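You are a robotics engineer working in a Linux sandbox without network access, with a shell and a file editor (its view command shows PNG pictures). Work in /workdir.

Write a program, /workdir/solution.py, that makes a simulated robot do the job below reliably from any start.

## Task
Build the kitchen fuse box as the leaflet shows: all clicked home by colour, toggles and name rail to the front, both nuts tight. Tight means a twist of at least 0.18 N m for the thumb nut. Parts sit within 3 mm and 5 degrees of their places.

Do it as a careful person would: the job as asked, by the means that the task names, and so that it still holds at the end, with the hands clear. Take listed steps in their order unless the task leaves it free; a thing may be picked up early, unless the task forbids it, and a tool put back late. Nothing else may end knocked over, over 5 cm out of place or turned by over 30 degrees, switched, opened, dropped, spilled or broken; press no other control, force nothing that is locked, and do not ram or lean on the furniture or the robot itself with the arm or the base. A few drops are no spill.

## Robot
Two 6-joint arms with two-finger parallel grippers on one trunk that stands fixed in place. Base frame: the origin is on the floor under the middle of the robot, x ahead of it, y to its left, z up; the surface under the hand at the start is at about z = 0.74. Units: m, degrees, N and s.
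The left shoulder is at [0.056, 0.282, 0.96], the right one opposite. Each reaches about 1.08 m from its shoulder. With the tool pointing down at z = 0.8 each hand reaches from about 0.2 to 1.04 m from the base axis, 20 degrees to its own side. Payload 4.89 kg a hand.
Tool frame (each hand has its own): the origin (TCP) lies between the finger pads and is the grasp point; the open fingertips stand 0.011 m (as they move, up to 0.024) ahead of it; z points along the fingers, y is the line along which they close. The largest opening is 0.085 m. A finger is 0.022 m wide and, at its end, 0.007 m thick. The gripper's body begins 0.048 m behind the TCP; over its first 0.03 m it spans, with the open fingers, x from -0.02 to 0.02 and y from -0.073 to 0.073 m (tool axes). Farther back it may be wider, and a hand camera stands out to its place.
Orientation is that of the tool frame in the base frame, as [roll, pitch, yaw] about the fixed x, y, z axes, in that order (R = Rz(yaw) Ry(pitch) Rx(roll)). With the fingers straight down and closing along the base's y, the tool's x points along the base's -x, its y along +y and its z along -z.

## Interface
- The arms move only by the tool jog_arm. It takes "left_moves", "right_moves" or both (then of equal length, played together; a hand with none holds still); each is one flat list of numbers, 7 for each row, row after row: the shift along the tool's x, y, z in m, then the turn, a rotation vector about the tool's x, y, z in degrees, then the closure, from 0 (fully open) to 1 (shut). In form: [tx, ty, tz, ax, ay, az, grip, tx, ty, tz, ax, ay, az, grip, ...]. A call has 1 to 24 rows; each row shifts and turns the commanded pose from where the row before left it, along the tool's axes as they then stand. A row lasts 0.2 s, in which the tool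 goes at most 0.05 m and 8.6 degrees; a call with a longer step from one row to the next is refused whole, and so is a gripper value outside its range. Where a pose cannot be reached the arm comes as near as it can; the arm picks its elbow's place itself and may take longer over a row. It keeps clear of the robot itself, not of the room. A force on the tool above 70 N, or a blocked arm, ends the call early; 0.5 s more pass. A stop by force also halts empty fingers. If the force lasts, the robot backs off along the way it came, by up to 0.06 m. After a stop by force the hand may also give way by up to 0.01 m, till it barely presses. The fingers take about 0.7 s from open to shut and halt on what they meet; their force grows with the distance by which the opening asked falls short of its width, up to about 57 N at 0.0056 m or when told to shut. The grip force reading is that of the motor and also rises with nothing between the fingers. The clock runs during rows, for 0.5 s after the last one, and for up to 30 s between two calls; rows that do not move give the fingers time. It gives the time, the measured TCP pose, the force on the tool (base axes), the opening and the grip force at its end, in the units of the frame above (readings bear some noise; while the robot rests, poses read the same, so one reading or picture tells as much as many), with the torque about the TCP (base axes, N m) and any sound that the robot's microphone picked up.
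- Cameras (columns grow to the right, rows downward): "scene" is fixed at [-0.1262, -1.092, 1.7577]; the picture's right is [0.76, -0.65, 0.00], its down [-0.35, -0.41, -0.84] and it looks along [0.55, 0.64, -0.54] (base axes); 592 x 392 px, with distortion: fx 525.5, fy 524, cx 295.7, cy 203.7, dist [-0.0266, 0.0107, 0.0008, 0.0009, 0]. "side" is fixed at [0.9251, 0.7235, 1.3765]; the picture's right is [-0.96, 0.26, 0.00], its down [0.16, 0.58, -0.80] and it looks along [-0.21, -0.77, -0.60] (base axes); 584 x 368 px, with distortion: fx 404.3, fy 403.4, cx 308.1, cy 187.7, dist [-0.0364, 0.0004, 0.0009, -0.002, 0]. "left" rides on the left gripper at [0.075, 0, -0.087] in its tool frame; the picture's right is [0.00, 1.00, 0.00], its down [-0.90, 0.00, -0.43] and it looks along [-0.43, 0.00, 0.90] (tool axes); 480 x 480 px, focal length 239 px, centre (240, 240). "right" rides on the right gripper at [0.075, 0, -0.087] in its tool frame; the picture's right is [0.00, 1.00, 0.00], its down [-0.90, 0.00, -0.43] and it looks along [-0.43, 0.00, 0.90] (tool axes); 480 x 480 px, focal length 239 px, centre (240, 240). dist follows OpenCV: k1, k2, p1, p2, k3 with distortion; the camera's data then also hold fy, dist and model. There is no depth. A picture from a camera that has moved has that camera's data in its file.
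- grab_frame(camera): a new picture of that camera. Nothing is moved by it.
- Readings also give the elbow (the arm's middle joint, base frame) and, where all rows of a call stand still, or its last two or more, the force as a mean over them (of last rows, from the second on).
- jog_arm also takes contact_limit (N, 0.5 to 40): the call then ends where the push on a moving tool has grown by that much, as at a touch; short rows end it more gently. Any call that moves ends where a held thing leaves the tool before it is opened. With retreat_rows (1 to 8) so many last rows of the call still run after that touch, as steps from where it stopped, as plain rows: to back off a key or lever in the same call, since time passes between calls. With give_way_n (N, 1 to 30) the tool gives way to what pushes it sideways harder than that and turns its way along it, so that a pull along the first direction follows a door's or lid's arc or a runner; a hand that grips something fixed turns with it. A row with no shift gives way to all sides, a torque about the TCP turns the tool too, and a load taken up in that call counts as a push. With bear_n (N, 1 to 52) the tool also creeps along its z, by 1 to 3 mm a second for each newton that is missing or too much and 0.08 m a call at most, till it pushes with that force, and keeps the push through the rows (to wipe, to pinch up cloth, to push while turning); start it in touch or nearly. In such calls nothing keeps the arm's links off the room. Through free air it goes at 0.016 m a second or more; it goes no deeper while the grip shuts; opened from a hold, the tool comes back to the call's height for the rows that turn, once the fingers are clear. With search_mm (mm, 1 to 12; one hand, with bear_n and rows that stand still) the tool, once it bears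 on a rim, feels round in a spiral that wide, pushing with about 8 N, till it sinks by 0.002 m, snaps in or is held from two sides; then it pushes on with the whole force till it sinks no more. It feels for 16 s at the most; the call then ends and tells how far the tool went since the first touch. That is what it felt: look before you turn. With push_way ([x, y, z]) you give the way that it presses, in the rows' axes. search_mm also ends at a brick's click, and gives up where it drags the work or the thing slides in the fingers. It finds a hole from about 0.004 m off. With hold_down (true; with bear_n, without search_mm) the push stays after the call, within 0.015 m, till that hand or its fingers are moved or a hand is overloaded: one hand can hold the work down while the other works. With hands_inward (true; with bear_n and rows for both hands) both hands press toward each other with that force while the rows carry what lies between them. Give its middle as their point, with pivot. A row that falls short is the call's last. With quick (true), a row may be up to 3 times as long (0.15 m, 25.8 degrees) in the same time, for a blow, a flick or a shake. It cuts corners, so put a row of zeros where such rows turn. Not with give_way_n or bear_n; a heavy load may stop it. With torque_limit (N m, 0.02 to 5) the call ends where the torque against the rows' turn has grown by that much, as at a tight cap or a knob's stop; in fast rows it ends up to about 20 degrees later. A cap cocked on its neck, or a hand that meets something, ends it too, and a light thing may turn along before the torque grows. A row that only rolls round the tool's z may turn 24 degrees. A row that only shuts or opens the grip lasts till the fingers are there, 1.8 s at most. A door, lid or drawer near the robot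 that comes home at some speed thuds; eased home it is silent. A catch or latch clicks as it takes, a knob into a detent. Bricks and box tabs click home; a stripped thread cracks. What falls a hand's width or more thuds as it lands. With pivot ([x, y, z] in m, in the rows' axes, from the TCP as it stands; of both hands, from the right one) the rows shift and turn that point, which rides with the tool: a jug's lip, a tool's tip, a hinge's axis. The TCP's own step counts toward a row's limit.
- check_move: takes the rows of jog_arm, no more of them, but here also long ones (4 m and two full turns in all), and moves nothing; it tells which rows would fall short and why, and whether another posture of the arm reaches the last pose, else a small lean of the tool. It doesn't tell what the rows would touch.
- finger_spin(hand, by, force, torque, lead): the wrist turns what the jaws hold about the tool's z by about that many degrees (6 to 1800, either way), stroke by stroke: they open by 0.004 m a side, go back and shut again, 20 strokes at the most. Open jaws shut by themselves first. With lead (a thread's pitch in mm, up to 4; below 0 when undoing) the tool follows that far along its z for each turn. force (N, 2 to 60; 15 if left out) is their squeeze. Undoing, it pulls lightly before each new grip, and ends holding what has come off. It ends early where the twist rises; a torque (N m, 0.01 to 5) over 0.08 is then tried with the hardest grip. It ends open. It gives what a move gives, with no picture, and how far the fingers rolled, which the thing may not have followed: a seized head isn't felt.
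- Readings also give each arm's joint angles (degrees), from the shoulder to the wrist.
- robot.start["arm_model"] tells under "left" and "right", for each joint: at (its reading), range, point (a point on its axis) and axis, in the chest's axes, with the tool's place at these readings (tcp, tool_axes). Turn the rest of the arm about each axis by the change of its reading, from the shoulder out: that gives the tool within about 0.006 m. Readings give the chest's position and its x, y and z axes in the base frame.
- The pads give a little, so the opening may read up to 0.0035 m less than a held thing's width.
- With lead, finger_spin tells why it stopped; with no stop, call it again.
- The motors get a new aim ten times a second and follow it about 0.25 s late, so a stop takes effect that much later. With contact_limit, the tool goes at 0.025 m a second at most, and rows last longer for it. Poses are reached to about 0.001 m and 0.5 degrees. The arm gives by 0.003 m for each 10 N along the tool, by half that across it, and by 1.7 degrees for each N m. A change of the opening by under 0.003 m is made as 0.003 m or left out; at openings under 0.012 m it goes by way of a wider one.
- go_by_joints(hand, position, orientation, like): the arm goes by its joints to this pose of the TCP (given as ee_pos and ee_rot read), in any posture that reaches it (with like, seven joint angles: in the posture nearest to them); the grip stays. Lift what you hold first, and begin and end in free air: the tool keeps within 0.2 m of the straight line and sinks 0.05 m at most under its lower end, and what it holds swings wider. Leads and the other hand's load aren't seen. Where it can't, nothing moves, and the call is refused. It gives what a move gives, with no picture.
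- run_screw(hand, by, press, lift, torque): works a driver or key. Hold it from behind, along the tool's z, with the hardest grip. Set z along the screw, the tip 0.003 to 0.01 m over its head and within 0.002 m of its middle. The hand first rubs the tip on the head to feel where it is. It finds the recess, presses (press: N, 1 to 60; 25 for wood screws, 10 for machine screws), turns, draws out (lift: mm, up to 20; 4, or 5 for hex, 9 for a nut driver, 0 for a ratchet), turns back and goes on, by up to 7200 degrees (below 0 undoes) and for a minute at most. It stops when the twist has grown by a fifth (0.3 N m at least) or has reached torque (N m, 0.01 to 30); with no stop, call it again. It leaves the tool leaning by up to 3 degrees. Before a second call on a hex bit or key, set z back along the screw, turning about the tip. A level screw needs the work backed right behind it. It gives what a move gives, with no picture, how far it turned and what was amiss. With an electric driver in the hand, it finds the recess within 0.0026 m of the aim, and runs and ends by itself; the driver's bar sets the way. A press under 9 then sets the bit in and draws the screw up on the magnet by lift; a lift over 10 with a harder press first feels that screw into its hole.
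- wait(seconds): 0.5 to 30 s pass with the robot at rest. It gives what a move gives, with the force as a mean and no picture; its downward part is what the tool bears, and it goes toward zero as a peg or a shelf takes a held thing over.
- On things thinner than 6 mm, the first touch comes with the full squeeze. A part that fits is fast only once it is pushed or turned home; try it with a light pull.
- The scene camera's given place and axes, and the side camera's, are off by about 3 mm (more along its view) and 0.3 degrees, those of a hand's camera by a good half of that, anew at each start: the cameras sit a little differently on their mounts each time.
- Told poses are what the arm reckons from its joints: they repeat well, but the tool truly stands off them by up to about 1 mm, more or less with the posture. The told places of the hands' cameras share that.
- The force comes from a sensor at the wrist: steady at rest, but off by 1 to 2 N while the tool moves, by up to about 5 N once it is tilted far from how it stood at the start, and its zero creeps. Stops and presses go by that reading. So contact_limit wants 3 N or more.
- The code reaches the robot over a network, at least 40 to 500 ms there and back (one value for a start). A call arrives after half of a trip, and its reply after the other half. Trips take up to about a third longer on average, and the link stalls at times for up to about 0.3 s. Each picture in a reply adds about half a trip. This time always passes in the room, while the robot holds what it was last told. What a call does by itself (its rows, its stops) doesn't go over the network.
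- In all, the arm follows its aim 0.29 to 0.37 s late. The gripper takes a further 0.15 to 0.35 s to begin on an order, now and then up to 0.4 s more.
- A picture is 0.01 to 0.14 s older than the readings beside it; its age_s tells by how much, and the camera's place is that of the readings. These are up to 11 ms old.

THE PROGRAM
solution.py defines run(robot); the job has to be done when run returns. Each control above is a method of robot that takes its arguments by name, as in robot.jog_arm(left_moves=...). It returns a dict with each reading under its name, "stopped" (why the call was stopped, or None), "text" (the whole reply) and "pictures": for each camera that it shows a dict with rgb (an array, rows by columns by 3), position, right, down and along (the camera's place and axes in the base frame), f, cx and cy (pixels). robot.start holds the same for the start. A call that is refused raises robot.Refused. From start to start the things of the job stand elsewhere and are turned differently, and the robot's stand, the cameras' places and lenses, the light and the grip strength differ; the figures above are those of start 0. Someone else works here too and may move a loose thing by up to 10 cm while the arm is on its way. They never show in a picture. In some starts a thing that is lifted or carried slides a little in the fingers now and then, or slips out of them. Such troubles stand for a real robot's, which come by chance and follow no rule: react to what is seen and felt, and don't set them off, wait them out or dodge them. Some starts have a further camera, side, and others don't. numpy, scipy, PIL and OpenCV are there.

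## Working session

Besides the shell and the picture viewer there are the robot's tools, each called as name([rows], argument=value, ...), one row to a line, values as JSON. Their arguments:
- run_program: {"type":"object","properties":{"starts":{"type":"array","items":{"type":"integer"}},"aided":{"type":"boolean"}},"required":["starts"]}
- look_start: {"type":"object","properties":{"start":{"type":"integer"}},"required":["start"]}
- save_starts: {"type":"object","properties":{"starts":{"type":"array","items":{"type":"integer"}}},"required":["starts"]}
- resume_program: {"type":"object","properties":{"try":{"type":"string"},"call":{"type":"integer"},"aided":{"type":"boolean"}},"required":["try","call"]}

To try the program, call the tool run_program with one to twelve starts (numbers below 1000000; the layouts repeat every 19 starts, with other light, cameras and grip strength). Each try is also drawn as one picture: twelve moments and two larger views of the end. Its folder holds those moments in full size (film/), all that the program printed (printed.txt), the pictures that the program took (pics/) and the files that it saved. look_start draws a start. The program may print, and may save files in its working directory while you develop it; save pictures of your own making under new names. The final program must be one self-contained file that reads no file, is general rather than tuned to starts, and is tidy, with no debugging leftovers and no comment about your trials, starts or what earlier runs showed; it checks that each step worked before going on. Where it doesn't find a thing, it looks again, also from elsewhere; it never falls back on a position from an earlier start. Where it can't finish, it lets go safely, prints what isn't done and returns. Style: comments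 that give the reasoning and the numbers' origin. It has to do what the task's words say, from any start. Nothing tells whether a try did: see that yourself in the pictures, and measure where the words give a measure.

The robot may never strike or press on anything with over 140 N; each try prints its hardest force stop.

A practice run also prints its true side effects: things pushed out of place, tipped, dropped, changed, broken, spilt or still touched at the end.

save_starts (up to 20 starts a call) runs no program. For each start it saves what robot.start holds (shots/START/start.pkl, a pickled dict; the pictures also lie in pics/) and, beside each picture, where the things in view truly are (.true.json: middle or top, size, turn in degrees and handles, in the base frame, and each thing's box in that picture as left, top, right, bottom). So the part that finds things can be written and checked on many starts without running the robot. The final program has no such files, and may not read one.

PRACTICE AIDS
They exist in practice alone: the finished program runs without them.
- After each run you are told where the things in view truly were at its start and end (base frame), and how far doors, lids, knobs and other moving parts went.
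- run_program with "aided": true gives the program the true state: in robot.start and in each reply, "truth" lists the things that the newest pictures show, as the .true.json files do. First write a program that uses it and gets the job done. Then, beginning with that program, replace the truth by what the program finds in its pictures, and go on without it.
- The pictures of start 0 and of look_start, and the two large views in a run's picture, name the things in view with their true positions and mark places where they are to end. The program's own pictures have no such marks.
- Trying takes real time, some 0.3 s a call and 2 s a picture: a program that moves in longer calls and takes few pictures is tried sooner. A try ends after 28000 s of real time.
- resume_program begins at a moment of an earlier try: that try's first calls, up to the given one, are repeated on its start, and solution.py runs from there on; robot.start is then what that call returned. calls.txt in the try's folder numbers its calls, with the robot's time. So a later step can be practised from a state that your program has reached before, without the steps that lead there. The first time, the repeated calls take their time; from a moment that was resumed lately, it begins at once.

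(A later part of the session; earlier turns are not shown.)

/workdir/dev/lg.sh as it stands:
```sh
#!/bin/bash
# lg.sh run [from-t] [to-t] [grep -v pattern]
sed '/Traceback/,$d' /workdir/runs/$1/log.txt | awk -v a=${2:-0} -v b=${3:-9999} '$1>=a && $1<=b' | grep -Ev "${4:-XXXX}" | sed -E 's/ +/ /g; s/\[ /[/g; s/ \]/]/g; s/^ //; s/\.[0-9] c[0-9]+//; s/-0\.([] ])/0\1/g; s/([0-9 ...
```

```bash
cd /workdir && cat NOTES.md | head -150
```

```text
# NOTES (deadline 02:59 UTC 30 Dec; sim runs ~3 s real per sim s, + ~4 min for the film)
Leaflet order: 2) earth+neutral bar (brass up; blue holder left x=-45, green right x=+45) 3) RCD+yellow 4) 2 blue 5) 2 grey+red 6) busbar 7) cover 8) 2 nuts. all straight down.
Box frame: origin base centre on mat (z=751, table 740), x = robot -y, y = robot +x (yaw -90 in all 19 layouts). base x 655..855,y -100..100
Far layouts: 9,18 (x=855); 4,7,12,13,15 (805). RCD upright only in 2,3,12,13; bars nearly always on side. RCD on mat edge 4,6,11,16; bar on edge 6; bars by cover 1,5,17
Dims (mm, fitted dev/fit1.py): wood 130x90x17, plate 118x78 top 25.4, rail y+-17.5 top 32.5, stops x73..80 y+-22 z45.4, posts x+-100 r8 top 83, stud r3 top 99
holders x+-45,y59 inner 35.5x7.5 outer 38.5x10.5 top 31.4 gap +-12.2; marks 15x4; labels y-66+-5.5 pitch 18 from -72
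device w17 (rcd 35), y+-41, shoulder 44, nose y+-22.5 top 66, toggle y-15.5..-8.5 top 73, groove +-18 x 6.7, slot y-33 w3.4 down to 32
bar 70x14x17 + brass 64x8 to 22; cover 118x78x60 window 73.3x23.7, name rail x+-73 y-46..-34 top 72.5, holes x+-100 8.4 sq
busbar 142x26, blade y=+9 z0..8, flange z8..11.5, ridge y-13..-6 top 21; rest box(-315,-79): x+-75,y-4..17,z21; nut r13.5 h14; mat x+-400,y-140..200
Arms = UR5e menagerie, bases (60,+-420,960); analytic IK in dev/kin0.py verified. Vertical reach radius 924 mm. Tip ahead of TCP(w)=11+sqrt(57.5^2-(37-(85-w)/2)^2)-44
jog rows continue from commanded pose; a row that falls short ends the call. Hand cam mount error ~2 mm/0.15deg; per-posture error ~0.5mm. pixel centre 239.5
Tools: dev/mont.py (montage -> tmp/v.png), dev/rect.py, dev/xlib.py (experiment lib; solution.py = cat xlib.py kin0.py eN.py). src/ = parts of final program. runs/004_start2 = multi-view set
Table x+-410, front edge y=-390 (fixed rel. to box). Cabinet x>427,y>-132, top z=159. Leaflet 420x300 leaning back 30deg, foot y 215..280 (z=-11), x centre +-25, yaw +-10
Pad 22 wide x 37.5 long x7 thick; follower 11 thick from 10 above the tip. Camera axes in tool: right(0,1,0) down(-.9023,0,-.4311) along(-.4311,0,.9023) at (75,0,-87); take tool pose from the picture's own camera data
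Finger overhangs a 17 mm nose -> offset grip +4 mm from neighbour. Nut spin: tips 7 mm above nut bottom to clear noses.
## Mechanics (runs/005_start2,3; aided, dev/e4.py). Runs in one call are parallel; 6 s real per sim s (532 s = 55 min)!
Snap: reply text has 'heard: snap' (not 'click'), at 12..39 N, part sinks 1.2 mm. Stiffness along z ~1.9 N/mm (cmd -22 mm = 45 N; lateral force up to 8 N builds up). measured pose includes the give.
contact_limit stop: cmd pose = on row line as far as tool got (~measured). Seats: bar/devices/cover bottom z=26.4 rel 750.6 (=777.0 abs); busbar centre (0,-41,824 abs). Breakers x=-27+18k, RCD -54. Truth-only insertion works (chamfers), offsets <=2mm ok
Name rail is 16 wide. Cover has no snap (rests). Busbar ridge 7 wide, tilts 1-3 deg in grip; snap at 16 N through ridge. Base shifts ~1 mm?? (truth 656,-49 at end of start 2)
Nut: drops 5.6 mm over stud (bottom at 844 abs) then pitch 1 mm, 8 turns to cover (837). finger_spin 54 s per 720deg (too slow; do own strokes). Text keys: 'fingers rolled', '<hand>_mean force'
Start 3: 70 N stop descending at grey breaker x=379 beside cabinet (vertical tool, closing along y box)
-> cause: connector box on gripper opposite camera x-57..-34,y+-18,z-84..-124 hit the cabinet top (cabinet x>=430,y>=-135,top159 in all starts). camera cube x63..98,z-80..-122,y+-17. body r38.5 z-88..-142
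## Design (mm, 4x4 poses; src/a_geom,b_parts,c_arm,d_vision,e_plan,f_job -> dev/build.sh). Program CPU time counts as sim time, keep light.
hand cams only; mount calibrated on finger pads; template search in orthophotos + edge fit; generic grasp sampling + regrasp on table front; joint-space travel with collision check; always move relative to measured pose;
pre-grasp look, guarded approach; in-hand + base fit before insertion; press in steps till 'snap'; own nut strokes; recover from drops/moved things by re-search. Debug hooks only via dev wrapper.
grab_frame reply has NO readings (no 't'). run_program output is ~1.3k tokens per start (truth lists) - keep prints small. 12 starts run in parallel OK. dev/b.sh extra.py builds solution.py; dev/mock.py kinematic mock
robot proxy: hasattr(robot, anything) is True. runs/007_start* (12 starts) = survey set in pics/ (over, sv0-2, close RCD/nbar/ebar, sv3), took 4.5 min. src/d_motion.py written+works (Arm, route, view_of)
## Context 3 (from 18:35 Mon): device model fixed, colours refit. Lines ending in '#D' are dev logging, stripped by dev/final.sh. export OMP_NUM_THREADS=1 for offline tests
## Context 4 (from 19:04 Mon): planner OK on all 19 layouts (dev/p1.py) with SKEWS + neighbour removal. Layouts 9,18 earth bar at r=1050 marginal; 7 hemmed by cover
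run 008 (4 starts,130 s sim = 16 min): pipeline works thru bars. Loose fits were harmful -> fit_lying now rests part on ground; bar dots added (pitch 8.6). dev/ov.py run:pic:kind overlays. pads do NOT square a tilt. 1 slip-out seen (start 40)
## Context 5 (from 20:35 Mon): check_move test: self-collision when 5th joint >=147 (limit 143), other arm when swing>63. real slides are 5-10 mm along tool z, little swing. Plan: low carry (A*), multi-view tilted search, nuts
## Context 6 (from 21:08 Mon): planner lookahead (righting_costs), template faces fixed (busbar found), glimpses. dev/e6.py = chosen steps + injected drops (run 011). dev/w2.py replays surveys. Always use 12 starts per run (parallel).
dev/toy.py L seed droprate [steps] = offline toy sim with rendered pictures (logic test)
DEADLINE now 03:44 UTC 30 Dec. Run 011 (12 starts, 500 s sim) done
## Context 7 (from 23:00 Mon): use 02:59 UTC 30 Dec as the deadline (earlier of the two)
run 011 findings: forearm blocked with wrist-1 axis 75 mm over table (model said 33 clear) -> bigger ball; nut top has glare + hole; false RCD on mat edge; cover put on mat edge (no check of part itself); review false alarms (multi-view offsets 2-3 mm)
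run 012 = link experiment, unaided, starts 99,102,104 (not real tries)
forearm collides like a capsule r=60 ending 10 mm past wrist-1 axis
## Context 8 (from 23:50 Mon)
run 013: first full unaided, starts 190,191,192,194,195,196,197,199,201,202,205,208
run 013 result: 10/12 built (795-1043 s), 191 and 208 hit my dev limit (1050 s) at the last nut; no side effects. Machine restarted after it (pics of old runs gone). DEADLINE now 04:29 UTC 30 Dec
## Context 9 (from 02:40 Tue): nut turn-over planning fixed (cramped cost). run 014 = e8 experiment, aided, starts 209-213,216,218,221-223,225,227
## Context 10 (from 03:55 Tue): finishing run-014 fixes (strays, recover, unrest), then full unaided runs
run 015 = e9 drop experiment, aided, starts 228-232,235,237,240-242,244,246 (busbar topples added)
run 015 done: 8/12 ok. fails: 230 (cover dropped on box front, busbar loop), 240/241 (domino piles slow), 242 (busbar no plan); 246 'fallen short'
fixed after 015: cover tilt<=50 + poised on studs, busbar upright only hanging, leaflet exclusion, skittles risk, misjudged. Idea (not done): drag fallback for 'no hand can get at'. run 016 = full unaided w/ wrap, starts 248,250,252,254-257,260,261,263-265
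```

```bash
cd /workdir; ls runs | tail -14; dev/lg.sh 016_start265 0 260 'pic |box |press|stroke' | head -120
```

```text
015_start244
015_start246
016_start248
016_start250
016_start252
016_start254
016_start255
016_start256
016_start257
016_start260
016_start261
016_start263
016_start264
016_start265
3 STEP neutral bar
10 found grey breaker 0.8 [259.6 80.27 36.0] up [0 0 1]
10 found earth leakage switch 0.8 [199.4 -37.41 17.5] up [1 0 0]
10 found blue breaker 0.7 [189.6 80.33 36.0] up [0 0 1]
10 found grey breaker 0.7 [375.2 -50.31 36.1] up [0 0 1]
10 found yellow breaker 0.7 [330.07 80.26 36.0] up [0 0 1]
10 found blue breaker 0.7 [269.5 -50.28 36.0] up [0 0 1]
10 found red breaker 0.7 [321.8 -50.3 36.0] up [0 0 1]
10 found earth bar 0.7 [-77.62 181.98 7] up [0 1 0]
10 found neutral bar 0.6 [12.71 161.74 7] up [0 1 0]
19 found cover 0.8 [-277.46 90.31 36.4] up [0 0 1]
19 found neutral bar 0.7 [13.16 161.73 7.0] up [0 1 0]
19 found thumb nut 0.6 [-189.7 -26 7] up [0 0 1]
24 found busbar 0.7 [-316.0 -78.67 23.2] up [0 0 1]
24 found thumb nut 0.6 [-190.5 -100.02 7.0] up [0 0 1]
24 plan neutral bar right put (0, 0) cost 148 tests 58/3683 room 2.5 6.0 zone 2 lean 40 50 w 22.0 38 32 tip [-8.29 2.56 11]
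29 review neutral bar 0.62 1.0 [2.61 0.25 0.0] [-0.0 -0.01 0.1]
36 shut 22.0 [1 2.35 2.5]
37 STOP  1 (right hand): the held thing left the tool
37 TROUBLE the neutral bar has left the fingers
52 inspect [14.18 164.4] 4
52 review blue breaker 0.75 1.0 [-2 -1.49 0.1] [0.0 -0.01 0.2]
52 found neutral bar 0.8 [14.02 161.41 7.0] up [0 1 0]
52 plan neutral bar right put (0, 0) cost 152 tests 51/3683 room 2.5 6.0 zone 2 lean 40 50 w 22.0 38 32 tip [-8.29 2.56 11]
66 review neutral bar 0.65 1.0 [2.98 0.51 0.0] [0.0 -0.0 -0.1]
72 shut 22.0 [1.31 1.97 2.3]
74 carry (39, 53)
86 put [0.0 -0.0 -0.7] [0.8 -3.5 1.4]
88 plan neutral bar right put (0, 0) cost 62 tests 59/38026 room 6.0 4.0 zone 0 lean 50 40 w 14.0 30 24 tip [-3.46 0 11.1]
96 review thumb nut 0.70 1.0 [-1.9 -1.9 -0.0] [-0.02 0 0]
96 review neutral bar 0.74 1.0 [-1.61 0.3 -0.0] [-0.0 -0.0 -0.5]
102 shut 14.0 [1.86 1.5 2.9]
104 carry (26, 35)
113 put [0.05 0.53 1.7] [-0.4 2.1 2.3]
116 plan neutral bar right seat (0, 0) cost 79 tests 8/932 room 4.7 4.4 zone 0 lean 20 20 w 14.0 30 24 tip [-4.47 0 8.4]
118 review neutral bar 0.39 1.0 [-0.54 0.85 0.0] [0.12 0.0 -0.4]
124 shut 14.0 [0.43 1.35 0.4]
125 carry (26, 66)
133 held 0.56 other 0.55 moved [-0.24 0.0 -0.1] [-0.13 0.0 -0.3] [-0.0 -0.6 -0.0]
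137 held 0.50 other 0.51 moved [-0.06 0.01 0.0] [-0.6 -0.01 0.6] [0.1 -0.42 0.0]
143 contact [-0.05 0.77 5.1] [0.2 0.1 1.9]
151 STOP  2 (right hand): it sank and bears again, or is held from two sides
151 searched [-0.71 0.04 0.8]  2 (right hand): it sank and bears again, or is held from two sides
154 gap -0.08
157 STEP earth bar
157 plan cover left put (0, 0) cost 55 tests 4/2414 room 6.0 6.0 zone 0 lean 0 0 w 16.0 32 26 tip [0 -44 64]
190 review busbar 0.78 0.9 [-1.5 -2.2 -0.1] [0.0 -0.01 0.1]
190 review cover 0.84 0.9 [-1.4 -1.6 -0.0] [-0.03 0.04 0.1]
195 shut 16.0 [0.73 0.44 0.2]
197 carry (44, 54)
210 put [0.5 -0.0 -0.4] [-0.8 0.1 -1.1]
213 plan earth bar left put (20, 0) cost 200 tests 23/213 room 3.1 3.1 zone 2 lean 50 50 w 22.0 38 32 tip [-17.85 4.53 11]
221 review earth bar 0.66 1.0 [-0.7 -2.1 -0.0] [0.04 0.03 0.9]
227 shut 22.0 [0.64 0.47 0.0]
229 carry (38, 47)
241 put [0.48 0.0 -0.2] [0.8 0.6 0]
243 plan earth bar left put (0, 0) cost 99 tests 3/335 room 1.6 2.0 zone 1 lean 40 50 w 70.0 85.0 80 tip [0 1.65 10.3]
249 review thumb nut 0.69 0.8 [-0.9 -2.0 -0.0] [0.0 -0.02 0]
249 review earth bar 0.71 1.0 [-0.7 -5.03 0.0] [0 0 0.7]
256 shut 70.0 [0.8 -0.16 0.5]
258 carry (25, 27)
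```

```bash
cd /workdir && cat src/h_job.py
```

```text
# ---------------------------------------------------------------------------------------------------- the job

PARK = np.array((430, -620, 1090))  # for the right hand: beside the table, out of the other arm's way
# Where to look for parts, in the box's frame: the first three views cover the board, the rest also the table.
LOOKOUTS = [(250, 15), (0, 50), (-250, 25), (-270, -90), (0, -130), (250, -130), (200, 130), (-130, 150), (200, -270), (-200, -270)]
SIGHTS = [-Z] + [unit((x, y, -2.4)) for x, y in ((1, 0.9), (1, -0.9), (-1, 0))]  # the ways to look at a fallen part
TIGHT = 0.27  # N m: half as much again as the task asks for
PATIENCE = 3200  # s: over three times what the job takes


class Job:
    def __init__(self, robot):
        self.robot, self.world = robot, World()
        self.arms = [Arm(robot, side) for side in ("left", "right")]
        self.arm = self.arms[0]  # the one at work; the other is parked
        self.done = 0  # how many of the steps
        self.touched = None  # the part that the present try has come close to
        self.misjudged = set()  # the kinds of part that a close picture has shown otherwise than expected

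    # ------------------------------------------------------------ getting about and looking

    def travel(self, goal, opening=None):
        arm, world = self.arm, self.world
        arm.travel(goal, world.obstacles(arm.load), opening, world.site, world.skittles(arm.load))

    def fly(self, goal):
        """Takes the empty hand to a pose, all the way above any part that may lie unseen."""
        arm = self.arm
        above = raised(arm.side, arm.tool, arm.points(), MAT + TALLEST + 18)
        if above is not None and apart(above, arm.tool)[0] > 3:
            arm.line(above, step=30)
        arm.travel(goal, self.world.obstacles(unknown=True), OPEN)

    def park(self):
        self.fly(pose(PARK * mirror(self.arm.side), DOWN))

    def use(self, arm):
        if arm is not self.arm:
            self.park()
            self.arm = arm

    def picture(self, shot=None):
        """A picture of the working hand's camera. Its first clear one with open fingers tells where that sits."""
        arm = self.arm
        shot = shot or self.robot.grab_frame(camera=arm.side)["pictures"][arm.side]
        if arm.mount is CAMERA and arm.opening > OPEN - 1:
            arm.mount = find_mount(shot)
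        picture = Picture(shot, arm.mount, arm.opening)
        arm.locate(picture.tool)
        note(self, picture)  #D
        return picture

    def look_at(self, target, distance, way=-Z):
        """A picture of a point from about that far and along about that way; None if no hand can get there."""
        obstacles = self.world.obstacles(unknown=True)
        views = [(*view_of(arm, obstacles, np.array(target, float), distance, way), arm) for arm in self.arms]
        _, tool, arm = min(views, key=lambda view: view[0] + (0 if view[2] is self.arm else 90))
        if tool is None:
            return None
        self.use(arm)
        self.fly(tool)
        return self.picture()

    def find_box(self):
        world = self.world
        targets = [(740, 0), (880, 0), (560, 0), (700, 220), (700, -220)]
        for x, y in targets if world.site is None else [world.box.frame[:2, 3]] + targets:
            picture = self.look_at((x, y, MAT), 480 if world.site is None else 380)
            if picture is not None:
                world.find_box(picture)
            if world.box.score:
                if world.site is None:
                    world.site = world.box.frame
                return
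        raise GiveUp("the box cannot be found")

    def inspect(self, place):
        """Looks at a place from several sides, for parts that have fallen or been knocked over there."""
        distance = 370 if self.world.missing()[COVER] else 270  # the cover would fill a closer picture
        pictures = [picture for picture in (self.look_at((*place, MAT + 20), distance, way) for way in SIGHTS) if picture is not None]
        log('  inspect', apply(inverse(self.world.site), (*place, MAT))[:2], len(pictures))  #D
        if pictures:
            self.world.study(pictures, np.array(place))

    def follow_leads(self):
        for _ in range(4):
            if self.world.leads:
                self.inspect(self.world.leads.pop(0))

    def find_parts(self, kind):
        """Looks from one place after another for all that is missing, and most closely for the kind needed next."""
        world = self.world
        lookouts = apply(world.site, [(x, y, 0) for x, y in LOOKOUTS])
        if not self.done and not world.parts:
            for target in lookouts[:3]:
                picture = self.look_at(target, 320)
                if picture is not None:
                    world.search(picture, world.parts, usual=True)
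        for target in [*lookouts[3:], *lookouts[:3]]:
            self.follow_leads()
            picture = self.look_at(target, 270) if world.missing() else None
            if picture is not None:
                world.review(picture)
                world.search(picture, world.parts)
        for lost in world.missing():
            everywhere = list(lookouts[:, :2]) * (lost is kind and not world.at_hand(kind))
            for place in world.likely_places(lost, world.glimpses)[:2] + everywhere:
                if world.missing()[lost]:
                    self.inspect(place)
                    self.follow_leads()
        world.leads, world.inspected, world.glimpses = [], [], []

    # ------------------------------------------------------------ moving a part

    def plan(self, kind, place, unrest):
        """The next move for a step: straight to the place if a grasp allows it, else to a better start."""
        world = self.world

        def cheapest(parts, targets, box=None, skew=(0, 0)):
            moves = [best_move(self.arms, self.arm, part, targets(part), world.obstacles(part), box, unrest, skew) for part in parts]
            return min((move for move in moves if move), key=lambda move: move.cost, default=None)

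        def home(part):
            return [(world.box.frame @ place @ twin, 0) for twin in kind.twins if twin[2, 2] > 0]

        def set_down(part, count=None):
            """Poses on the bare table, each with the cost of the moves that it leaves to be made."""
            rests, targets = part.kind.rests[part.kind is BUSBAR:][:count], []  # the busbar stands upright only in its rest
            middles = [pose(apply(world.site, (0, -225, TABLE)), turn(yaw * Z)) @ rests[0] for yaw in range(0, 360, 30)]
            for rest in rests:
                frames = [frame for yaw in range(0, 360, 30) for frame in world.free_places(part, turn(yaw * Z) @ rest[:3, :3])
                          if max(apart(frame, part.frame)) > 12]
                if frames:
                    places = np.array([apply(frame, part.kind.centre) for frame in frames])
                    # The part that is needed stays far from the table's edges; others make room for it.
                    costs = 0.04 * np.linalg.norm(places - part.frame[:3, 3], axis=1)
                    costs += np.abs(apply(inverse(world.site), places)[:, 0]) * (0.04 if part.kind is kind else -0.08)
                    if rest is not rests[0] and part.kind is kind:
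                        costs += np.minimum(grasps_of(kind).righting_costs(frames, middles, world.site), 260 - 60 * rest[2, 2])
                    targets += zip(frames, costs)
            return targets

        def toppled(part):
            return [(frame, 100 * rank + 0.04 * apart(frame, part.frame)[0]) for rank, tilted in enumerate(kind.topples)
                    for yaw in range(0, 360, 30) for frame in world.free_places(part, turn(yaw * Z) @ tilted[:3, :3])]

        def choices():
            yield cheapest([part for part in strays if part.kind is not kind], set_down)
            wanted = [part for part in strays if part.kind is kind] or world.at_hand(kind)
            yield cheapest(wanted, home, world.box.frame)
            yield cheapest(wanted, lambda part: set_down(part, 1))
            yield cheapest(wanted, toppled)
            yield cheapest(wanted, set_down)
            for skew in SKEWS:
                yield cheapest(wanted, set_down, skew=skew)
            # Last of all, a neighbour is taken away that hems the part in or, if it is not to be seen, may lie on it.
            gaps = {other: separation(wanted[0], other) if wanted else 100 * (not other.pictures) for other in world.parts if other not in wanted}
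            for other in sorted(gaps, key=gaps.get):
                if gaps[other] < 100 and other.kind is not NUT:
                    yield cheapest([other], set_down)

        # What has fallen on to the box, or into the way that leads there, goes first.
        way_in = [Part(kind, world.box.frame @ shifted(place, offset), 0) for offset in np.linspace(*kind.entry[:2], 3)]
        strays = [part for part in world.parts if any(separation(part, other) < 3 for other in [world.box] + way_in)]
        move = next((move for move in choices() if move), None)
        if move is None:
            raise GiveUp(("no hand can get at the %s" if world.at_hand(kind) else "the %s cannot be found") % kind.name)
        log(' plan', move.part.kind.name, move.arm.side, 'seat' if move.seats else 'put', move.facts, 'lean %.0f %.0f' % (lean_of(move.part.frame @ move.grasp), lean_of(move.target @ move.grasp)), 'w', move.width, move.opening, move.release, 'tip', apply(move.grasp, reach_of_tips(move.width) * Z))  #D
        return move

    def feel_way(self, goal, what):
        """Goes straight to a pose, slowly and ready to stop at a touch. One stop may be the sensor's noise."""
        for _ in range(2):
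            if not self.arm.line(goal, contact_limit=6) or apart(self.arm.tool, goal)[0] < 3:
                return
            log('   touch', apart(self.arm.tool, goal)[0], self.arm.force)  #D
        raise Trouble("something is in the way " + what)

    def pick(self, move):
        self.use(move.arm)
        arm, world, part, planned = self.arm, self.world, move.part, move.part.frame
        self.travel(backed(planned @ move.approach, STANDOFF), move.opening)
        picture = self.picture()
        world.review(picture, part)
        if world.leads or part.score < SURE:
            world.search(picture, [part])
        distance, angle = apart(planned, part.frame)
        if part in world.parts and (distance > 6 or angle > 7):
            if part.kind in self.misjudged:  # single pictures may go on disagreeing, so it gets a look from all sides
                world.lose(part)
            self.misjudged.add(part.kind)
        if world.leads or part not in world.parts or distance > 6 or angle > 7:
            raise Changed("things round the %s are not as they were seen" % part.kind.name)
        goal, self.touched = part.frame @ move.approach, part
        if distance > 1.5 or angle > 2:
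            arm.line(backed(goal, STANDOFF - 15))
        self.feel_way(goal, "of the fingers")
        # 8 mm short of the width gives the full grip. If wide fingers missed and shut, their tips would come far forward.
        arm.set_opening(move.width - 8 if move.width > 20 else 0)
        log('   shut', arm.opening, arm.force)  #D
        if not move.width - 3.8 < arm.opening < move.width + 2.5:
            raise Trouble("the fingers have missed the %s" % part.kind.name)
        arm.closure = 1
        # Shutting has centred the part between the pads and set it square to them.
        hold = inverse(arm.tool) @ part.frame
        hold = turned(hold, np.degrees(np.cross(hold[:3, :3] @ move.grasp[:3, 1], Y)), 15 * Z)
        arm.load, arm.width, part.pictures = part, move.width, []
        arm.hold = shifted(hold, -apply(hold, move.grasp[:3, 3])[1] * Y)

    def lift(self):
        """Returns whether the load has come free. The first stop may be its weight."""
        arm = self.arm
        lifted = shifted(arm.tool, HOVER * Z)
        if arm.line(lifted, contact_limit=9) and arm.line(lifted, contact_limit=9):
            self.let_go(min(OPEN, arm.width + 6))
            return False
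        return True

    def check_hold(self, picture):
        """Corrects the load's pose in the fingers. Returns whether it has slid."""
        arm, part = self.arm, self.arm.load
        score, _, frame = fit_held(picture, part.kind, part.frame, self.world.scene(part))
        distance, angle = apart(part.frame, frame)
        if score < 0.2:
            raise Trouble("the %s does not sit in the fingers as it did" % part.kind.name)
        arm.hold, part.frame = inverse(arm.tool) @ frame, frame
        return distance > 2.5 or angle > 4

    def let_go(self, opening):
        self.arm.load = None
        self.arm.set_opening(opening)
        self.arm.line(backed(self.arm.tool, RETREAT), step=16)

    def lower(self, goal):
        """Lowers the load toward a pose till it stands. A touch that comes early, as after a slide, has to come twice."""
        arm = self.arm
        for _ in range(4):
            height = arm.tool[2, 3]
            if not arm.line(shifted(goal, -7 * Z), contact_limit=4) or not goal[2, 3] + 3 < arm.tool[2, 3] < height - 1.5:
                return

    def put(self, target, opening):
        """Sets the load down on the table."""
        arm, part = self.arm, self.arm.load
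        self.travel(shifted(target, HOVER * Z) @ inverse(arm.hold))
        self.lower(target @ inverse(arm.hold))
        log('   put', (part.frame - target)[:3, 3], arm.force)  #D
        self.let_go(opening)
        part.frame, part.score = pose((*part.frame[:2, 3], target[2, 3]), target[:3, :3]), max(part.score, SURE)
        if not lies_flat(part.kind, target):
            self.world.lose(part)

    def press(self, forces, unloaded):
        """Pushes straight down, harder step by step till a click is heard, and takes the push off again.

        The arm gives by 0.53 mm a newton along the tool; across it, 0.2 mm a newton keep side forces small.
        """
        arm, start, ordered = self.arm, self.arm.tool, np.zeros(3)
        for force in forces:
            if arm.clicked():
                break
            lack, along = force * Z - (arm.force - unloaded), arm.tool[:3, 2]
            step = -0.2 * lack - 0.33 * along * (along @ lack)
            if arm.shift(step):
                raise Trouble("the push was stopped")
            ordered += step
            log('   press', force, arm.force - unloaded, (arm.tool - start)[:3, 3], arm.heard)  #D
        arm.shift((arm.tool - start)[:3, 3] - ordered, step=9)

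    def seat(self, move, place):
        """Brings the load into its place, with a look at both of them before each stretch of the way."""
        arm, world, part, kind = self.arm, self.world, move.part, move.part.kind
        spot = min((place @ twin for twin in kind.twins), key=lambda spot: apart(world.box.frame @ spot, move.target)[1])

        def tool_at(offset):
            return world.box.frame @ shifted(spot, offset) @ inverse(arm.hold)

        def gap():
            return (inverse(world.box.frame) @ part.frame)[2, 3] - spot[2, 3]

        def aim(offset):
            picture = self.picture()
            world.follow_box(picture)
            if self.check_hold(picture):
                joints = joints_for(arm.side, tool_at(0))
                if not in_range(joints, 0.5) or room_at(world.obstacles(part), *posture(arm.side, joints), hand_points(round(arm.opening))) < 0.5:
                    raise Changed("the %s has slid too far in the fingers" % kind.name)
            for _ in range(2):
                if np.linalg.norm((tool_at(offset) - arm.tool)[:3, 3] * (1, 1, 0.2)) > 0.45:
                    self.feel_way(tool_at(offset), "of the " + kind.name)

        def draw_back():
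            if arm.line(tool_at(hover), contact_limit=12):
                arm.load = None
                raise Trouble("the %s is jammed" % kind.name)

        hover = kind.entry[-1]
        self.travel(tool_at(kind.entry[0]))
        aim(kind.entry[0])
        for offset in kind.entry[1:]:
            self.feel_way(tool_at(offset), "of the " + kind.name)
        for nudge in ((0, 0, 0), (0, 0, 0), (1, 1, 0), (-1, -1, 0)):
            aim(hover + nudge)
            arm.rest()
            unloaded, arm.heard = arm.force, ""
            arm.line(tool_at(np.add(nudge, -4 * Z)), contact_limit=4)
            log('   contact', (inverse(world.box.frame) @ part.frame - spot)[:3, 3], arm.force - unloaded)  #D
            if gap() > kind.caught:
                why = arm.rest(bear_n=9, search_mm=3, push_way=(-arm.tool[2, :3]).tolist())
                log('   searched', (inverse(world.box.frame) @ part.frame - spot)[:3, 3], why)  #D
            if gap() < kind.caught or arm.clicked():
                break
            draw_back()
        else:
            raise Trouble("the %s does not go into its place" % kind.name)
        # Cover and nuts have no catch; for the others, the task gives 5 to 45 N.
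        self.press({COVER: (6, 12), NUT: (8,)}.get(kind, (14, 26, 37, 47, 56, 58)), unloaded)
        log('   gap', gap())  #D
        if kind is NUT and gap() < 2.5:
            # Its faces look alike, but wrong way up it slips over the thread, which would else stop it 6 mm up.
            draw_back()
            arm.hold, move.target, self.touched = arm.hold @ NUT.twins[1], move.target @ NUT.twins[1], None
            raise Changed("the nut has to be turned over")
        if kind is NUT:
            self.screw_down(place)
        elif not (gap() < 2.5 if kind is COVER else arm.clicked()):
            draw_back()  # the push may have shifted it in the fingers, so it needs a fresh grasp
            raise Trouble("the %s does not go home" % kind.name)
        self.let_go(move.release)
        self.picture()  #D
        world.build_in(part, self.check_cover(part, place) if kind is COVER else place)

    def check_cover(self, part, place):
        """The cover's true pose on the box, as its holes leave it some play."""
        world = self.world
        score, _, part.frame = fitted([self.picture()], COVER, part.frame, world.scene(part), (2, 2, 2, 1, 1, 1), 5)
        found = inverse(world.box.frame) @ part.frame
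        log('   cover %.2f' % score, (found - place)[:3, 3], turn_of(found))  #D
        distance, angle = apart(found, place)
        if score < 0.3 or distance > 4.5 or angle > 3:
            raise Trouble("the cover does not sit right")
        return shifted(place, (found - place)[:3, 3] * (1, 1, 0))

    def stroke(self):
        """Takes a new grip on the nut with the wrist wound back, and turns it as far as the wrist goes.

        The fingers rise by the thread's advance in between, so that they stay at one height. Returns the angle.
        """
        arm = self.arm
        sense = -1 if arm.side == "left" else 1  # how the last joint counts a turn about the tool's z

        def wrist():
            return sense * joints_for(arm.side, arm.tool)[5]

        back, loose = -166 - wrist(), 1 - 35 / OPEN
        count = int(abs(back) / 23.9) + 1
        arm.closure = 1
        arm.send([[0, 0, 0, 0, 0, 0, loose], [0, 0, -0.92, 0, 0, 0, loose], *[[0, 0, 0, 0, 0, back / count, loose]] * count,
                  [0, 0, 0, 0, 0, 0, loose], [0, 0, 0, 0, 0, 0, 1], [0, 0, 0.92, 0, 0, 0, 1]])
        log('   regrip', arm.opening, arm.force, arm.torque, wrist())  #D
        if not 23 < arm.opening < 30:
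            raise Trouble("the nut is not on its stud")
        before = wrist()
        arm.send([[0, 0, 0, 0, 0, 23.7, 1]] * 14, torque_limit=0.09)
        log('   stroke', wrist() - before, arm.force, arm.torque, arm.heard)  #D
        return wrist() - before

    def screw_down(self, place):
        """Runs the nut down its stud and tightens it.

        The thread of 1 mm pitch takes six turns. Long strokes make the most of them; the robot's own finger_spin,
        which is slower but feels the twist, makes the rest. The fingertips stay 7.5 mm over the cover, which is
        above the breakers' noses and leaves them half of the nut's height at the end.
        """
        arm, world = self.arm, self.world
        axis, arm.load = apply(arm.load.frame, NUT.centre), None
        station = (*axis[:2], (world.box.frame @ place)[2, 3] + 7.5 + reach_of_tips(27))
        turned_by = 0
        for _ in range(3):
            arm.set_opening(35)
            arm.line(pose(station, turned(arm.tool, np.degrees(np.cross(arm.tool[:3, 2], -Z)), axis)[:3, :3]))
            angle = 332
            while turned_by < 1900 and angle > 300:
                angle = self.stroke()
                turned_by += angle
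            reply = self.robot.finger_spin(hand=arm.side, by=540, force=30, torque=TIGHT, lead=1)
            arm.read(reply)
            arm.closure = 1 - arm.opening / OPEN
            if "torque asked for" in reply["text"]:
                return
            turned_by += 540
        raise Trouble("the nut does not get tight")

    # ------------------------------------------------------------ the steps

    def set_aside(self, rotation):
        """Puts the load down on the bare table, turned as it was meant to be."""
        arm, part = self.arm, self.arm.load
        targets = self.world.free_places(part, rotation)
        target = next((target for target in targets if reachable(arm.side, target @ inverse(arm.hold), 0.5)), None)
        if target is None:
            raise GiveUp("there is no place to put the %s down" % part.kind.name)
        self.put(target, arm.width + 8)

    def recover(self, move):
        """Leaves the hand empty and clear of things after a try that has failed. What it has touched is looked for anew."""
        arm, world = self.arm, self.world
        for _ in range(3):
            try:
                if arm.load is not None:
                    self.set_aside(move.target[:3, :3])
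                elif arm.opening > 3 and self.touched is not None:
                    self.let_go(min(arm.opening + 8, move.opening))
                break
            except Trouble as trouble:
                log('TROUBLE again', trouble)  #D
        if arm.load is not None:
            raise GiveUp("the %s cannot be put down" % arm.load.kind.name)
        if self.touched in world.parts:
            world.lose(self.touched)

    def fit_in(self, kind, place):
        """One of the leaflet's steps. The unrest grows with each plan that has failed, and each trouble that comes back."""
        world, unrest, troubles = self.world, 0, set()
        for attempt in range(20):
            move = self.touched = None
            try:
                if self.arm.time > PATIENCE:
                    raise GiveUp("too much has gone wrong")
                if not world.box.score:
                    self.find_box()
                if world.leads or not world.at_hand(kind):
                    self.find_parts(kind)
                move = self.plan(kind, place, unrest)
                self.pick(move)
                if not self.lift():
                    # Fast in its place already, it has clicked home unheard in an earlier try.
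                    if move.seats and kind is not NUT and np.less(apart(move.part.frame, move.target), (3, 4)).all():
                        return world.build_in(move.part, place)
                    raise Trouble("the %s cannot be lifted" % move.part.kind.name)
                if move.seats:
                    return self.seat(move, place)
                self.put(move.target, move.release)
                unrest += 6 * (attempt > 1)
            except GiveUp:
                raise
            except Exception as trouble:  # a refused call or a fit that breaks down is met like any other trouble
                print("Trying again:", trouble)
                if not isinstance(trouble, Trouble): log('ERROR', __import__('traceback').format_exc())  #D
                log('TROUBLE', trouble)  #D
                unrest += 0 if isinstance(trouble, Changed) and str(trouble) not in troubles else 6
                troubles.add(str(trouble))
                self.recover(move)
        raise GiveUp("the %s could not be fitted" % kind.name)

    def build(self):
        for self.arm in self.arms:
            self.picture(self.robot.start["pictures"][self.arm.side])
            if self.arm is self.arms[0]:
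                self.park()
        for kind, place in STEPS:
            log('STEP', kind.name)  #D
            self.fit_in(kind, pose(place))
            self.done += 1

    def withdraw(self):
        """Gets the hand clear; what it still holds is first lowered till it stands on something."""
        arm = self.arm
        if arm.load is not None:
            with contextlib.suppress(Trouble):
                self.lower(shifted(arm.tool, (MAT + TABLE - apply(arm.load.frame, arm.load.kind.bulk.corners)[:, 2].min()) * Z))
            self.let_go(min(OPEN, arm.width + 8))
        self.park()


def run(robot):
    job = Job(robot)
    try:
        job.build()
        print("The fuse box is built.")
    except Exception as reason:
        log('GIVEUP', __import__('traceback').format_exc())  #D
        print("Not done: %s. Still to fit: %s." % (reason, ", ".join(kind.name for kind, _ in STEPS[job.done:])))
        job.withdraw()
```

```bash
cd /workdir && grep -n -i "STOP\|TROUBLE\|cover " runs/016_start265/log.txt | grep -v "review\|found" | cut -c1-200 | head -50; cat runs/016_start265/printed.txt; grep -n -i "70\|force" runs/016_start265/calls.txt | head
```

```text
27:  37.9 c15   STOP stopped in row 1 (right hand): the held thing left the tool; the commanded pose is now the measured one
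28:  37.9 c15 TROUBLE the neutral bar has left the fingers
62: 151.1 c66   STOP stopped in row 2 (right hand): it sank and bears again, or is held from two sides; the commanded pose is now the measured one
63: 151.1 c66    searched [-0.71  0.04  0.82] stopped in row 2 (right hand): it sank and bears again, or is held from two sides; the commanded pose is now the measured one
69: 157.5 c72  plan cover left put (0, 0) cost 55 tests 4/2414 room 6.0 6.0 zone 0 lean 0 0 w 16.0 32 26 tip [  0. -44.  64.]
102: 312.4 c128   STOP stopped in row 2 (right hand): it sank and bears again, or is held from two sides; the commanded pose is now the measured one
103: 312.4 c128    searched [-0.35  0.72  0.23] stopped in row 2 (right hand): it sank and bears again, or is held from two sides; the commanded pose is now the measured one
194: 520.0 c239   STOP stopped in row 5 (right hand): the force on the tool passed its limit at 70 N (the readings are from after the stop); the commanded pose is now the measured one
195: 520.0 c239 TROUBLE the right hand was stopped on its way: stopped in row 5 (right hand): the force on the tool passed its limit at 70 N (the readings are from after the stop); the commanded pose 
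197: 525.9 c240 TROUBLE again the grey breaker has left the fingers
210: 561.3 c257   STOP stopped in row 10 (right hand): the held thing left the tool; the commanded pose is now the measured one
211: 561.3 c257 TROUBLE the grey breaker has left the fingers
286: 746.9 c356  plan cover left seat (0, 0) cost 22 tests 4/672 room 6.0 3.8 zone 0 lean 0 0 w 16.0 32 21 tip [  0. -44.  64.]
303: 787.1 c379    cover 0.81 [ 0.98 -0.84  1.  ] [0.04 0.03 0.08]
318: 819.7 c395   STOP stopped in row 2 (left hand): it sank and bears again, or is held from two sides; the commanded pose is now the measured one
319: 819.7 c395    searched [-0.62  0.39  5.4 ] stopped in row 2 (left hand): it sank and bears again, or is held from two sides; the commanded pose is now the measured one
334: 922.6 c412   SPIN {'hand': 'left', 'by': 540, 'force': 30, 'torque': 0.27, 'lead': 1} .38] | right_moment: [-0.08, 0.13, 0.0] | right_opening: 0.0853 | right_grip_force: 0.0 | right_joint angles:
335: 922.6 c412   STOP the twist at the wrist rose to the torque asked for
365:1100.5 c451   SPIN {'hand': 'right', 'by': 540, 'force': 30, 'torque': 0.27, 'lead': 1} 05, 0.38] | right_moment: [-0.02, 0.1, 0.02] | right_opening: 0.0848 | right_grip_force: 0.1 | right_joint a
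366:1100.5 c451   STOP the twist at the wrist rose to the torque asked for
Trying again: the neutral bar has left the fingers
Trying again: the right hand was stopped on its way: stopped in row 5 (right hand): the force on the tool passed its limit at 70 N (the readings are from after the stop); the commanded pose is now the measured one
Trying again: the grey breaker has left the fingers
The fuse box is built.
30:30 70.2 s jog_arm
70:70 156.2 s jog_arm
154:154 370.7 s jog_arm
155:155 370.9 s grab_frame
170:170 396.5 s jog_arm
263:263 570.5 s jog_arm
264:264 570.6 s grab_frame
270:270 591.6 s jog_arm
330:330 700.4 s jog_arm
331:331 702.0 s jog_arm
```

```bash
cd /workdir && for s in 248 250 252 254 255 256 257 260 261 263 264 265; do echo "== $s"; awk '/STEP cover/{f=1} /STEP thumb/{f=0} f' runs/016_start$s/log.txt | grep -E "contact|cover 0|cover 1|press|gap|searched|held" | grep -v "review\|found" | sed -E 's/ +/ /g' | cut -c1-150; done
```

```text
== 248
 595.6 c291 held 0.82 other 0.82 moved [-0.21 0.04 0.46] [-0.14 0.14 0.61] [-0.17 0.07 0.09]
 601.5 c293 held 0.82 other 0.81 moved [0.04 0.02 0.17] [0.07 0.06 0.23] [-0.06 0.15 -0.02]
 607.5 c295 contact [-0.17 -0.36 -0.12] [-0.69 -0.28 0.47]
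 608.6 c296 press 6 [-2.19 0.42 4.67] [ 0. 0. -0.1] 
 609.6 c297 press 12 [-2.19 2.62 13.67] [-0.1 -0.2 -0.2] 
 610.7 c298 gap -0.1
 613.4 c302 cover 0.83 [0.02 0.53 0.76] [ 0.15 -0.07 0.08]
== 250
 600.9 c314 held 0.79 other 0.80 moved [-0.32 -0.1 0.54] [-0.03 -0.11 1.02] [ 0.04 0.26 -0.2 ]
 608.4 c318 held 0.82 other 0.80 moved [ 0.13 -0.3 0.34] [ 0.2 -0.21 0.54] [0.21 0.23 0.03]
 615.8 c322 contact [ 0.5 -0.56 0.65] [-0.73 0.61 0.74]
 616.7 c323 press 6 [-1.93 -0.99 5.24] [ 0. 0.4 -0.4] 
 617.5 c324 press 12 [-2.93 1.51 11.34] [-0.1 0.4 -0.5] 
 618.4 c325 gap 0.32
 620.8 c329 cover 0.84 [-0.57 0.7 1.53] [ 0.09 -0.15 -0.19]
== 252
 667.5 c302 held 0.83 other 0.81 moved [-0.38 0.42 -0.04] [-0.37 0.43 -0.09] [-0.41 -0.11 -0.05]
 676.7 c306 held 0.82 other 0.82 moved [-0.08 0.19 0.14] [0.04 0.25 0.22] [-0.21 0.26 -0.02]
 685.7 c310 contact [ 0.19 -0.46 0.12] [0.22 0.29 0.52]
 686.9 c311 press 6 [0.12 0.79 5.02] [ 0.5 -0.1 -0.2] 
 688.2 c312 press 12 [-3.38 2.09 13.92] [ 0.7 0. -0.1] 
 689.4 c313 gap 0.22
 692.5 c317 cover 0.82 [-0.12 -0.64 0.95] [ 0.11 -0.23 0.02]
== 254
 633.5 c314 held 0.82 other 0.83 moved [-0.18 -0.15 0.53] [-0.1 -0.06 0.7 ] [0.04 0.17 0.16]
 641.6 c318 held 0.83 other 0.82 moved [-0.08 -0.06 0.13] [-0.05 -0.06 0.11] [0.04 0.02 0.01]
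 649.7 c322 contact [ 0.09 -0.28 0.41] [ 0.16 -0.1 0.07]
 650.7 c323 press 6 [-0.64 0.5 6.17] [ 0.1 -0.1 -0.1] 
 651.8 c324 press 12 [-2.24 -1.5 12.27] [ 0.1 -0.1 -0.1] 
 652.8 c325 gap 0.41
 655.9 c329 cover 0.84 [0.24 0.65 1.09] [-0.04 -0.05 -0.07]
== 255
 607.0 c293 held 0.82 other 0.82 moved [-0.79 -0. 0.64] [-0.72 0.09 0.8 ] [-0.1 0.07 0.03]
 615.5 c297 held 0.83 other 0.83 moved [-0.05 -0.04 0.18] [-0.04 -0.01 0.23] [0.01 0.06 0.02]
 624.1 c301 contact [-1.18 0. 0.32] [ 0.12 -0.16 0.26]
 625.2 c302 press 6 [ 0.72 -0.36 4.36] [ 0.1 -0.1 -0.1] 
 626.2 c303 press 12 [-2.48 0.94 15.56] [ 0.2 -0.1 -0.2] 
 627.3 c304 gap 0.3
 630.4 c308 cover 0.84 [-1.35 -0.26 1.07] [ 0.18 -0.07 0.11]
== 256
 511.0 c281 held 0.80 other 0.81 moved [-0.85 -0.43 0.43] [-0.98 -0.05 0.9 ] [-0.01 0.06 0.15]
 518.3 c285 held 0.80 other 0.81 moved [-0.33 0.01 0.22] [-0.41 0.01 0.28] [ 0.02 -0.19 0.01]
 525.0 c289 contact [-0.34 0.56 8.7 ] [-0.11 -0.25 1.64]
 530.3 c290 STOP stopped in row 2 (left hand): it sank and bears again, or is held from two sides; the commanded pose is now the measured one
 530.3 c290 searched [-1.46 -1.73 0.7 ] stopped in row 2 (left hand): it sank and bears again, or is held from two sides; the commanded pose is now th
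 531.1 c291 press 6 [ 1.19 -1.05 -1.26] [0. 0. 0.1] 
 532.2 c292 press 12 [-0.81 2.05 10.94] [ 0. -0.2 -0.1] 
 533.1 c293 gap 0.7
 535.5 c297 cover 0.83 [-1.88 -1.82 1.43] [ 0.08 -0.24 -0.26]
== 257
 613.0 c279 held 0.87 other 0.87 moved [-0.02 -0.21 0.19] [ 0.06 -0.18 0.27] [ 0.03 -0.17 -0.13]
 621.6 c283 held 0.85 other 0.85 moved [ 0.07 -0.06 0.06] [ 0.07 -0.06 0.06] [0.05 0.17 0.03]
 630.5 c287 contact [0.22 0.03 0.62] [-0.02 0.14 0.81]
 631.7 c288 press 6 [-1.02 1.44 5.71] [ 0. 0. -0.2] 
 632.9 c289 press 12 [-0.12 -1.86 14.11] [-0.1 0. -0.2] 
 634.1 c290 gap 0.54
 637.3 c294 cover 0.85 [ 1.04 -1.88 1.34] [-0.17 -0.12 -0.12]
== 260
 662.5 c298 held 0.81 other 0.84 moved [-0.06 0.09 0.34] [0.05 0.2 0.51] [-0.15 0.08 -0.14]
 671.6 c302 held 0.81 other 0.81 moved [0.06 0.06 0.18] [0.07 0.1 0.24] [-0.08 0.18 -0.02]
 680.9 c306 contact [ 0.04 0.05 -0.32] [ 0.2 -0.13 1.16]
 682.2 c307 press 6 [-1. -0.23 5.36] [-0.1 0. -0.2] 
 683.4 c308 press 12 [-2.5 0.97 10.96] [-0.1 0. -0.2] 
 684.6 c309 gap -0.4
 687.7 c313 cover 0.85 [0.84 0.77 0.64] [ 0.26 -0.08 0.24]
== 261
 699.5 c288 held 0.85 other 0.85 moved [0.55 0.19 0.12] [0.72 0.27 0.23] [-0.23 0.17 0.06]
 708.8 c292 held 0.81 other 0.81 moved [0.12 0.05 0.15] [0.16 0.09 0.21] [-0.08 0.11 -0.05]
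 719.1 c296 contact [-0.11 0.12 -0.03] [-0.4 -0.17 1.67]
 720.4 c297 press 6 [-1.4 0.23 5.67] [ 0.3 -0.2 -0.2] 
 721.8 c298 press 12 [ 1. -0.07 9.77] [ 0.1 -0.2 -0.3] 
 723.1 c299 gap -0.13
 726.4 c303 cover 0.84 [1.55 0.4 0.95] [ 0.14 -0.19 -0.17]
== 263
 532.9 c289 held 0.82 other 0.82 moved [ 0.09 -0.07 0.22] [ 0.17 -0.05 0.29] [ 0.01 -0.11 0.06]
 540.6 c293 held 0.81 other 0.81 moved [ 0.05 -0.08 0.09] [ 0.09 -0.05 0.14] [ 0.04 0.04 -0. ]
 546.3 c295 contact [ 0.69 -0.27 0.88] [-0.36 0.28 -0.18]
 547.2 c296 press 6 [-1.46 1.08 5.52] [ 0.6 1.1 -0.8] 
 548.1 c297 press 12 [-3.76 -1.12 13.92] [ 0.7 1. -0.8] 
 549.0 c298 gap 0.28
 551.4 c302 cover 0.83 [-0.41 0.81 0.58] [ 0.2 -0.14 -0.15]
== 264
 733.8 c336 held 0.81 other 0.83 moved [-0.57 -0.21 0.87] [-0.74 -0.18 1.08] [ 0.13 -0.06 -0.1 ]
 741.9 c340 held 0.84 other 0.83 moved [-0.14 -0.09 0.2 ] [-0.15 -0.08 0.24] [0.08 0.02 0.02]
 748.2 c342 contact [ 0.64 0.03 -0.73] [ 0.34 -0.23 -0.13]
 749.3 c343 press 6 [-1.56 -0.03 7.77] [ 0.2 -0.1 -0.1] 
 750.3 c344 press 12 [-0.06 -1.93 10.07] [ 0.2 -0.1 -0.1] 
 751.4 c345 gap -0.76
 754.6 c349 cover 0.85 [0.14 1.09 0.08] [-0.04 -0.05 -0.04]
== 265
 764.2 c364 held 0.86 other 0.87 moved [ 0.26 -0.03 0.48] [0.94 0.22 0.81] [-0.18 0.14 -0.06]
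 772.9 c368 held 0.84 other 0.83 moved [0.41 0.15 0.25] [0.56 0.25 0.35] [-0.19 0.32 -0.08]
 780.7 c372 contact [0.28 0.37 0.3 ] [-0.17 0.03 1.84]
 781.8 c373 press 6 [-0.37 0.73 4.54] [ 0. 0. -0.2] 
 782.8 c374 press 12 [ 1.93 -0.67 12.34] [-0.1 0. -0.3] 
 783.9 c375 gap 0.2
 787.1 c379 cover 0.81 [ 0.98 -0.84 1. ] [0.04 0.03 0.08]
```

```bash
cd /workdir && sed -n 180,215p runs/016_start265/log.txt | sed -E 's/ +/ /g' | cut -c1-220; sed -n 228,242p runs/016_start265/calls.txt; ls runs/016_start265 runs/016_start265/film; ls runs/016_start265/pics | tail -80 | head -50
```

```text
 492.1 c222 box 0.69 0.81 [ 0.45 -0.93 0.9 ] [-0.01 -0.03 -0.02]
 492.1 c222 held 0.57 other 0.64 moved [ 0.62 0. -0.1 ] [ 0.86 -0. -0.13] [-0.12 0.7 -0.04]
 498.9 c226 contact [-0.63 0.38 1.91] [-0.13 0.73 2.38]
 500.2 c227 press 14 [ 0.47 -0.47 11.58] [ 0.2 -0.1 -0.2] 
 501.5 c228 press 26 [-1.23 -1.47 23.28] [ 0.4 0.1 -0.3] 
 502.8 c229 press 37 [-3.83 -4.07 34.88] [ 0.7 -0.7 -1.4] heard: snap
 504.2 c230 gap 0.57
 506.9 c233 pic 41 right
 506.9 c233 STEP grey breaker
 506.9 c233 plan grey breaker right seat (0, 0) cost 20 tests 48/730 room 6.0 6.0 zone 0 lean 0 0 w 45.0 61 55 tip [ 8. 0. 46.5]
 511.2 c235 pic 42 right
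 511.2 c235 review grey breaker 0.70 1.00 [ 0.11 -0.35 0.16] [-0.07 -0.01 -0.09]
 516.4 c237 shut 44.7 [0.5 0.12 0.98]
 518.2 c238 carry (22, 51)
 520.0 c239 STOP stopped in row 5 (right hand): the force on the tool passed its limit at 70 N (the readings are from after the stop); the commanded pose is now the measured one
 520.0 c239 TROUBLE the right hand was stopped on its way: stopped in row 5 (right hand): the force on the tool passed its limit at 70 N (the readings are from after the stop); the commanded pose is now the measured one
 520.0 c239 carry (25, 46)
 525.9 c240 TROUBLE again the grey breaker has left the fingers
 533.0 c245 pic 43 right
 535.3 c247 pic 44 right
 537.7 c249 pic 45 right
 540.2 c251 pic 46 right
 540.2 c251 inspect [ -0.24 -226.34] 4
 540.2 c251 box 0.77 0.62 [-0.43 0.32 0.66] [-0.03 0.03 -0.05]
 540.2 c251 found grey breaker 0.68 [ -20.57 -218.43 -1.89] up [ 1. -0. -0.]
 540.2 c251 plan grey breaker right seat (0, 0) cost 42 tests 75/722 room 4.5 3.0 zone 0 lean 0 0 w 45.0 61 55 tip [ 4. 0. 58.5]
 550.6 c253 pic 47 right
 550.6 c253 review grey breaker 0.65 1.00 [-0.4 -0.41 0.03] [-0.01 -0.06 0.22]
 556.6 c255 shut 44.7 [0.54 0.23 1.99]
 558.4 c256 carry (23, 93)
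 561.3 c257 STOP stopped in row 10 (right hand): the held thing left the tool; the commanded pose is now the measured one
 561.3 c257 TROUBLE the grey breaker has left the fingers
 565.6 c260 pic 48 right
 568.2 c262 pic 49 right
 570.5 c264 pic 50 right
 572.8 c266 pic 51 right
228 501.5 s jog_arm
229 502.8 s jog_arm
230 504.2 s jog_arm
231 505.7 s jog_arm
232 506.9 s jog_arm
233 507.1 s grab_frame
234 511.2 s jog_arm
235 511.4 s grab_frame
236 514.8 s jog_arm
237 516.4 s jog_arm
238 518.2 s jog_arm
239 520.0 s jog_arm
240 525.9 s jog_arm
241 527.4 s jog_arm
242 528.7 s jog_arm
runs/016_start265:
calls.txt
film
film.png
log.txt
notes.pkl
pics
printed.txt
solution.py

runs/016_start265/film:
00_0s.png
01_36s.png
02_86s.png
03_116s.png
04_190s.png
05_250s.png
06_355s.png
07_441s.png
08_618s.png
09_768s.png
10_1040s.png
11_1110s.png
269_right.json
269_right.png
271_right.json
271_right.png
282_right.json
282_right.png
284_right.json
284_right.png
286_right.json
286_right.png
288_right.json
288_right.png
291_right.json
291_right.png
298_right.json
298_right.png
300_right.json
300_right.png
302_right.json
302_right.png
304_right.json
304_right.png
307_right.json
307_right.png
312_right.json
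312_right.png
317_right.json
317_right.png
328_right.json
328_right.png
331_right.json
331_right.png
337_right.json
337_right.png
343_right.json
343_right.png
354_right.json
354_right.png
356_right.json
356_right.png
362_right.json
362_right.png
368_right.json
368_right.png
375_right.json
375_right.png
378_left.json
378_left.png
385_left.json
385_left.png
```

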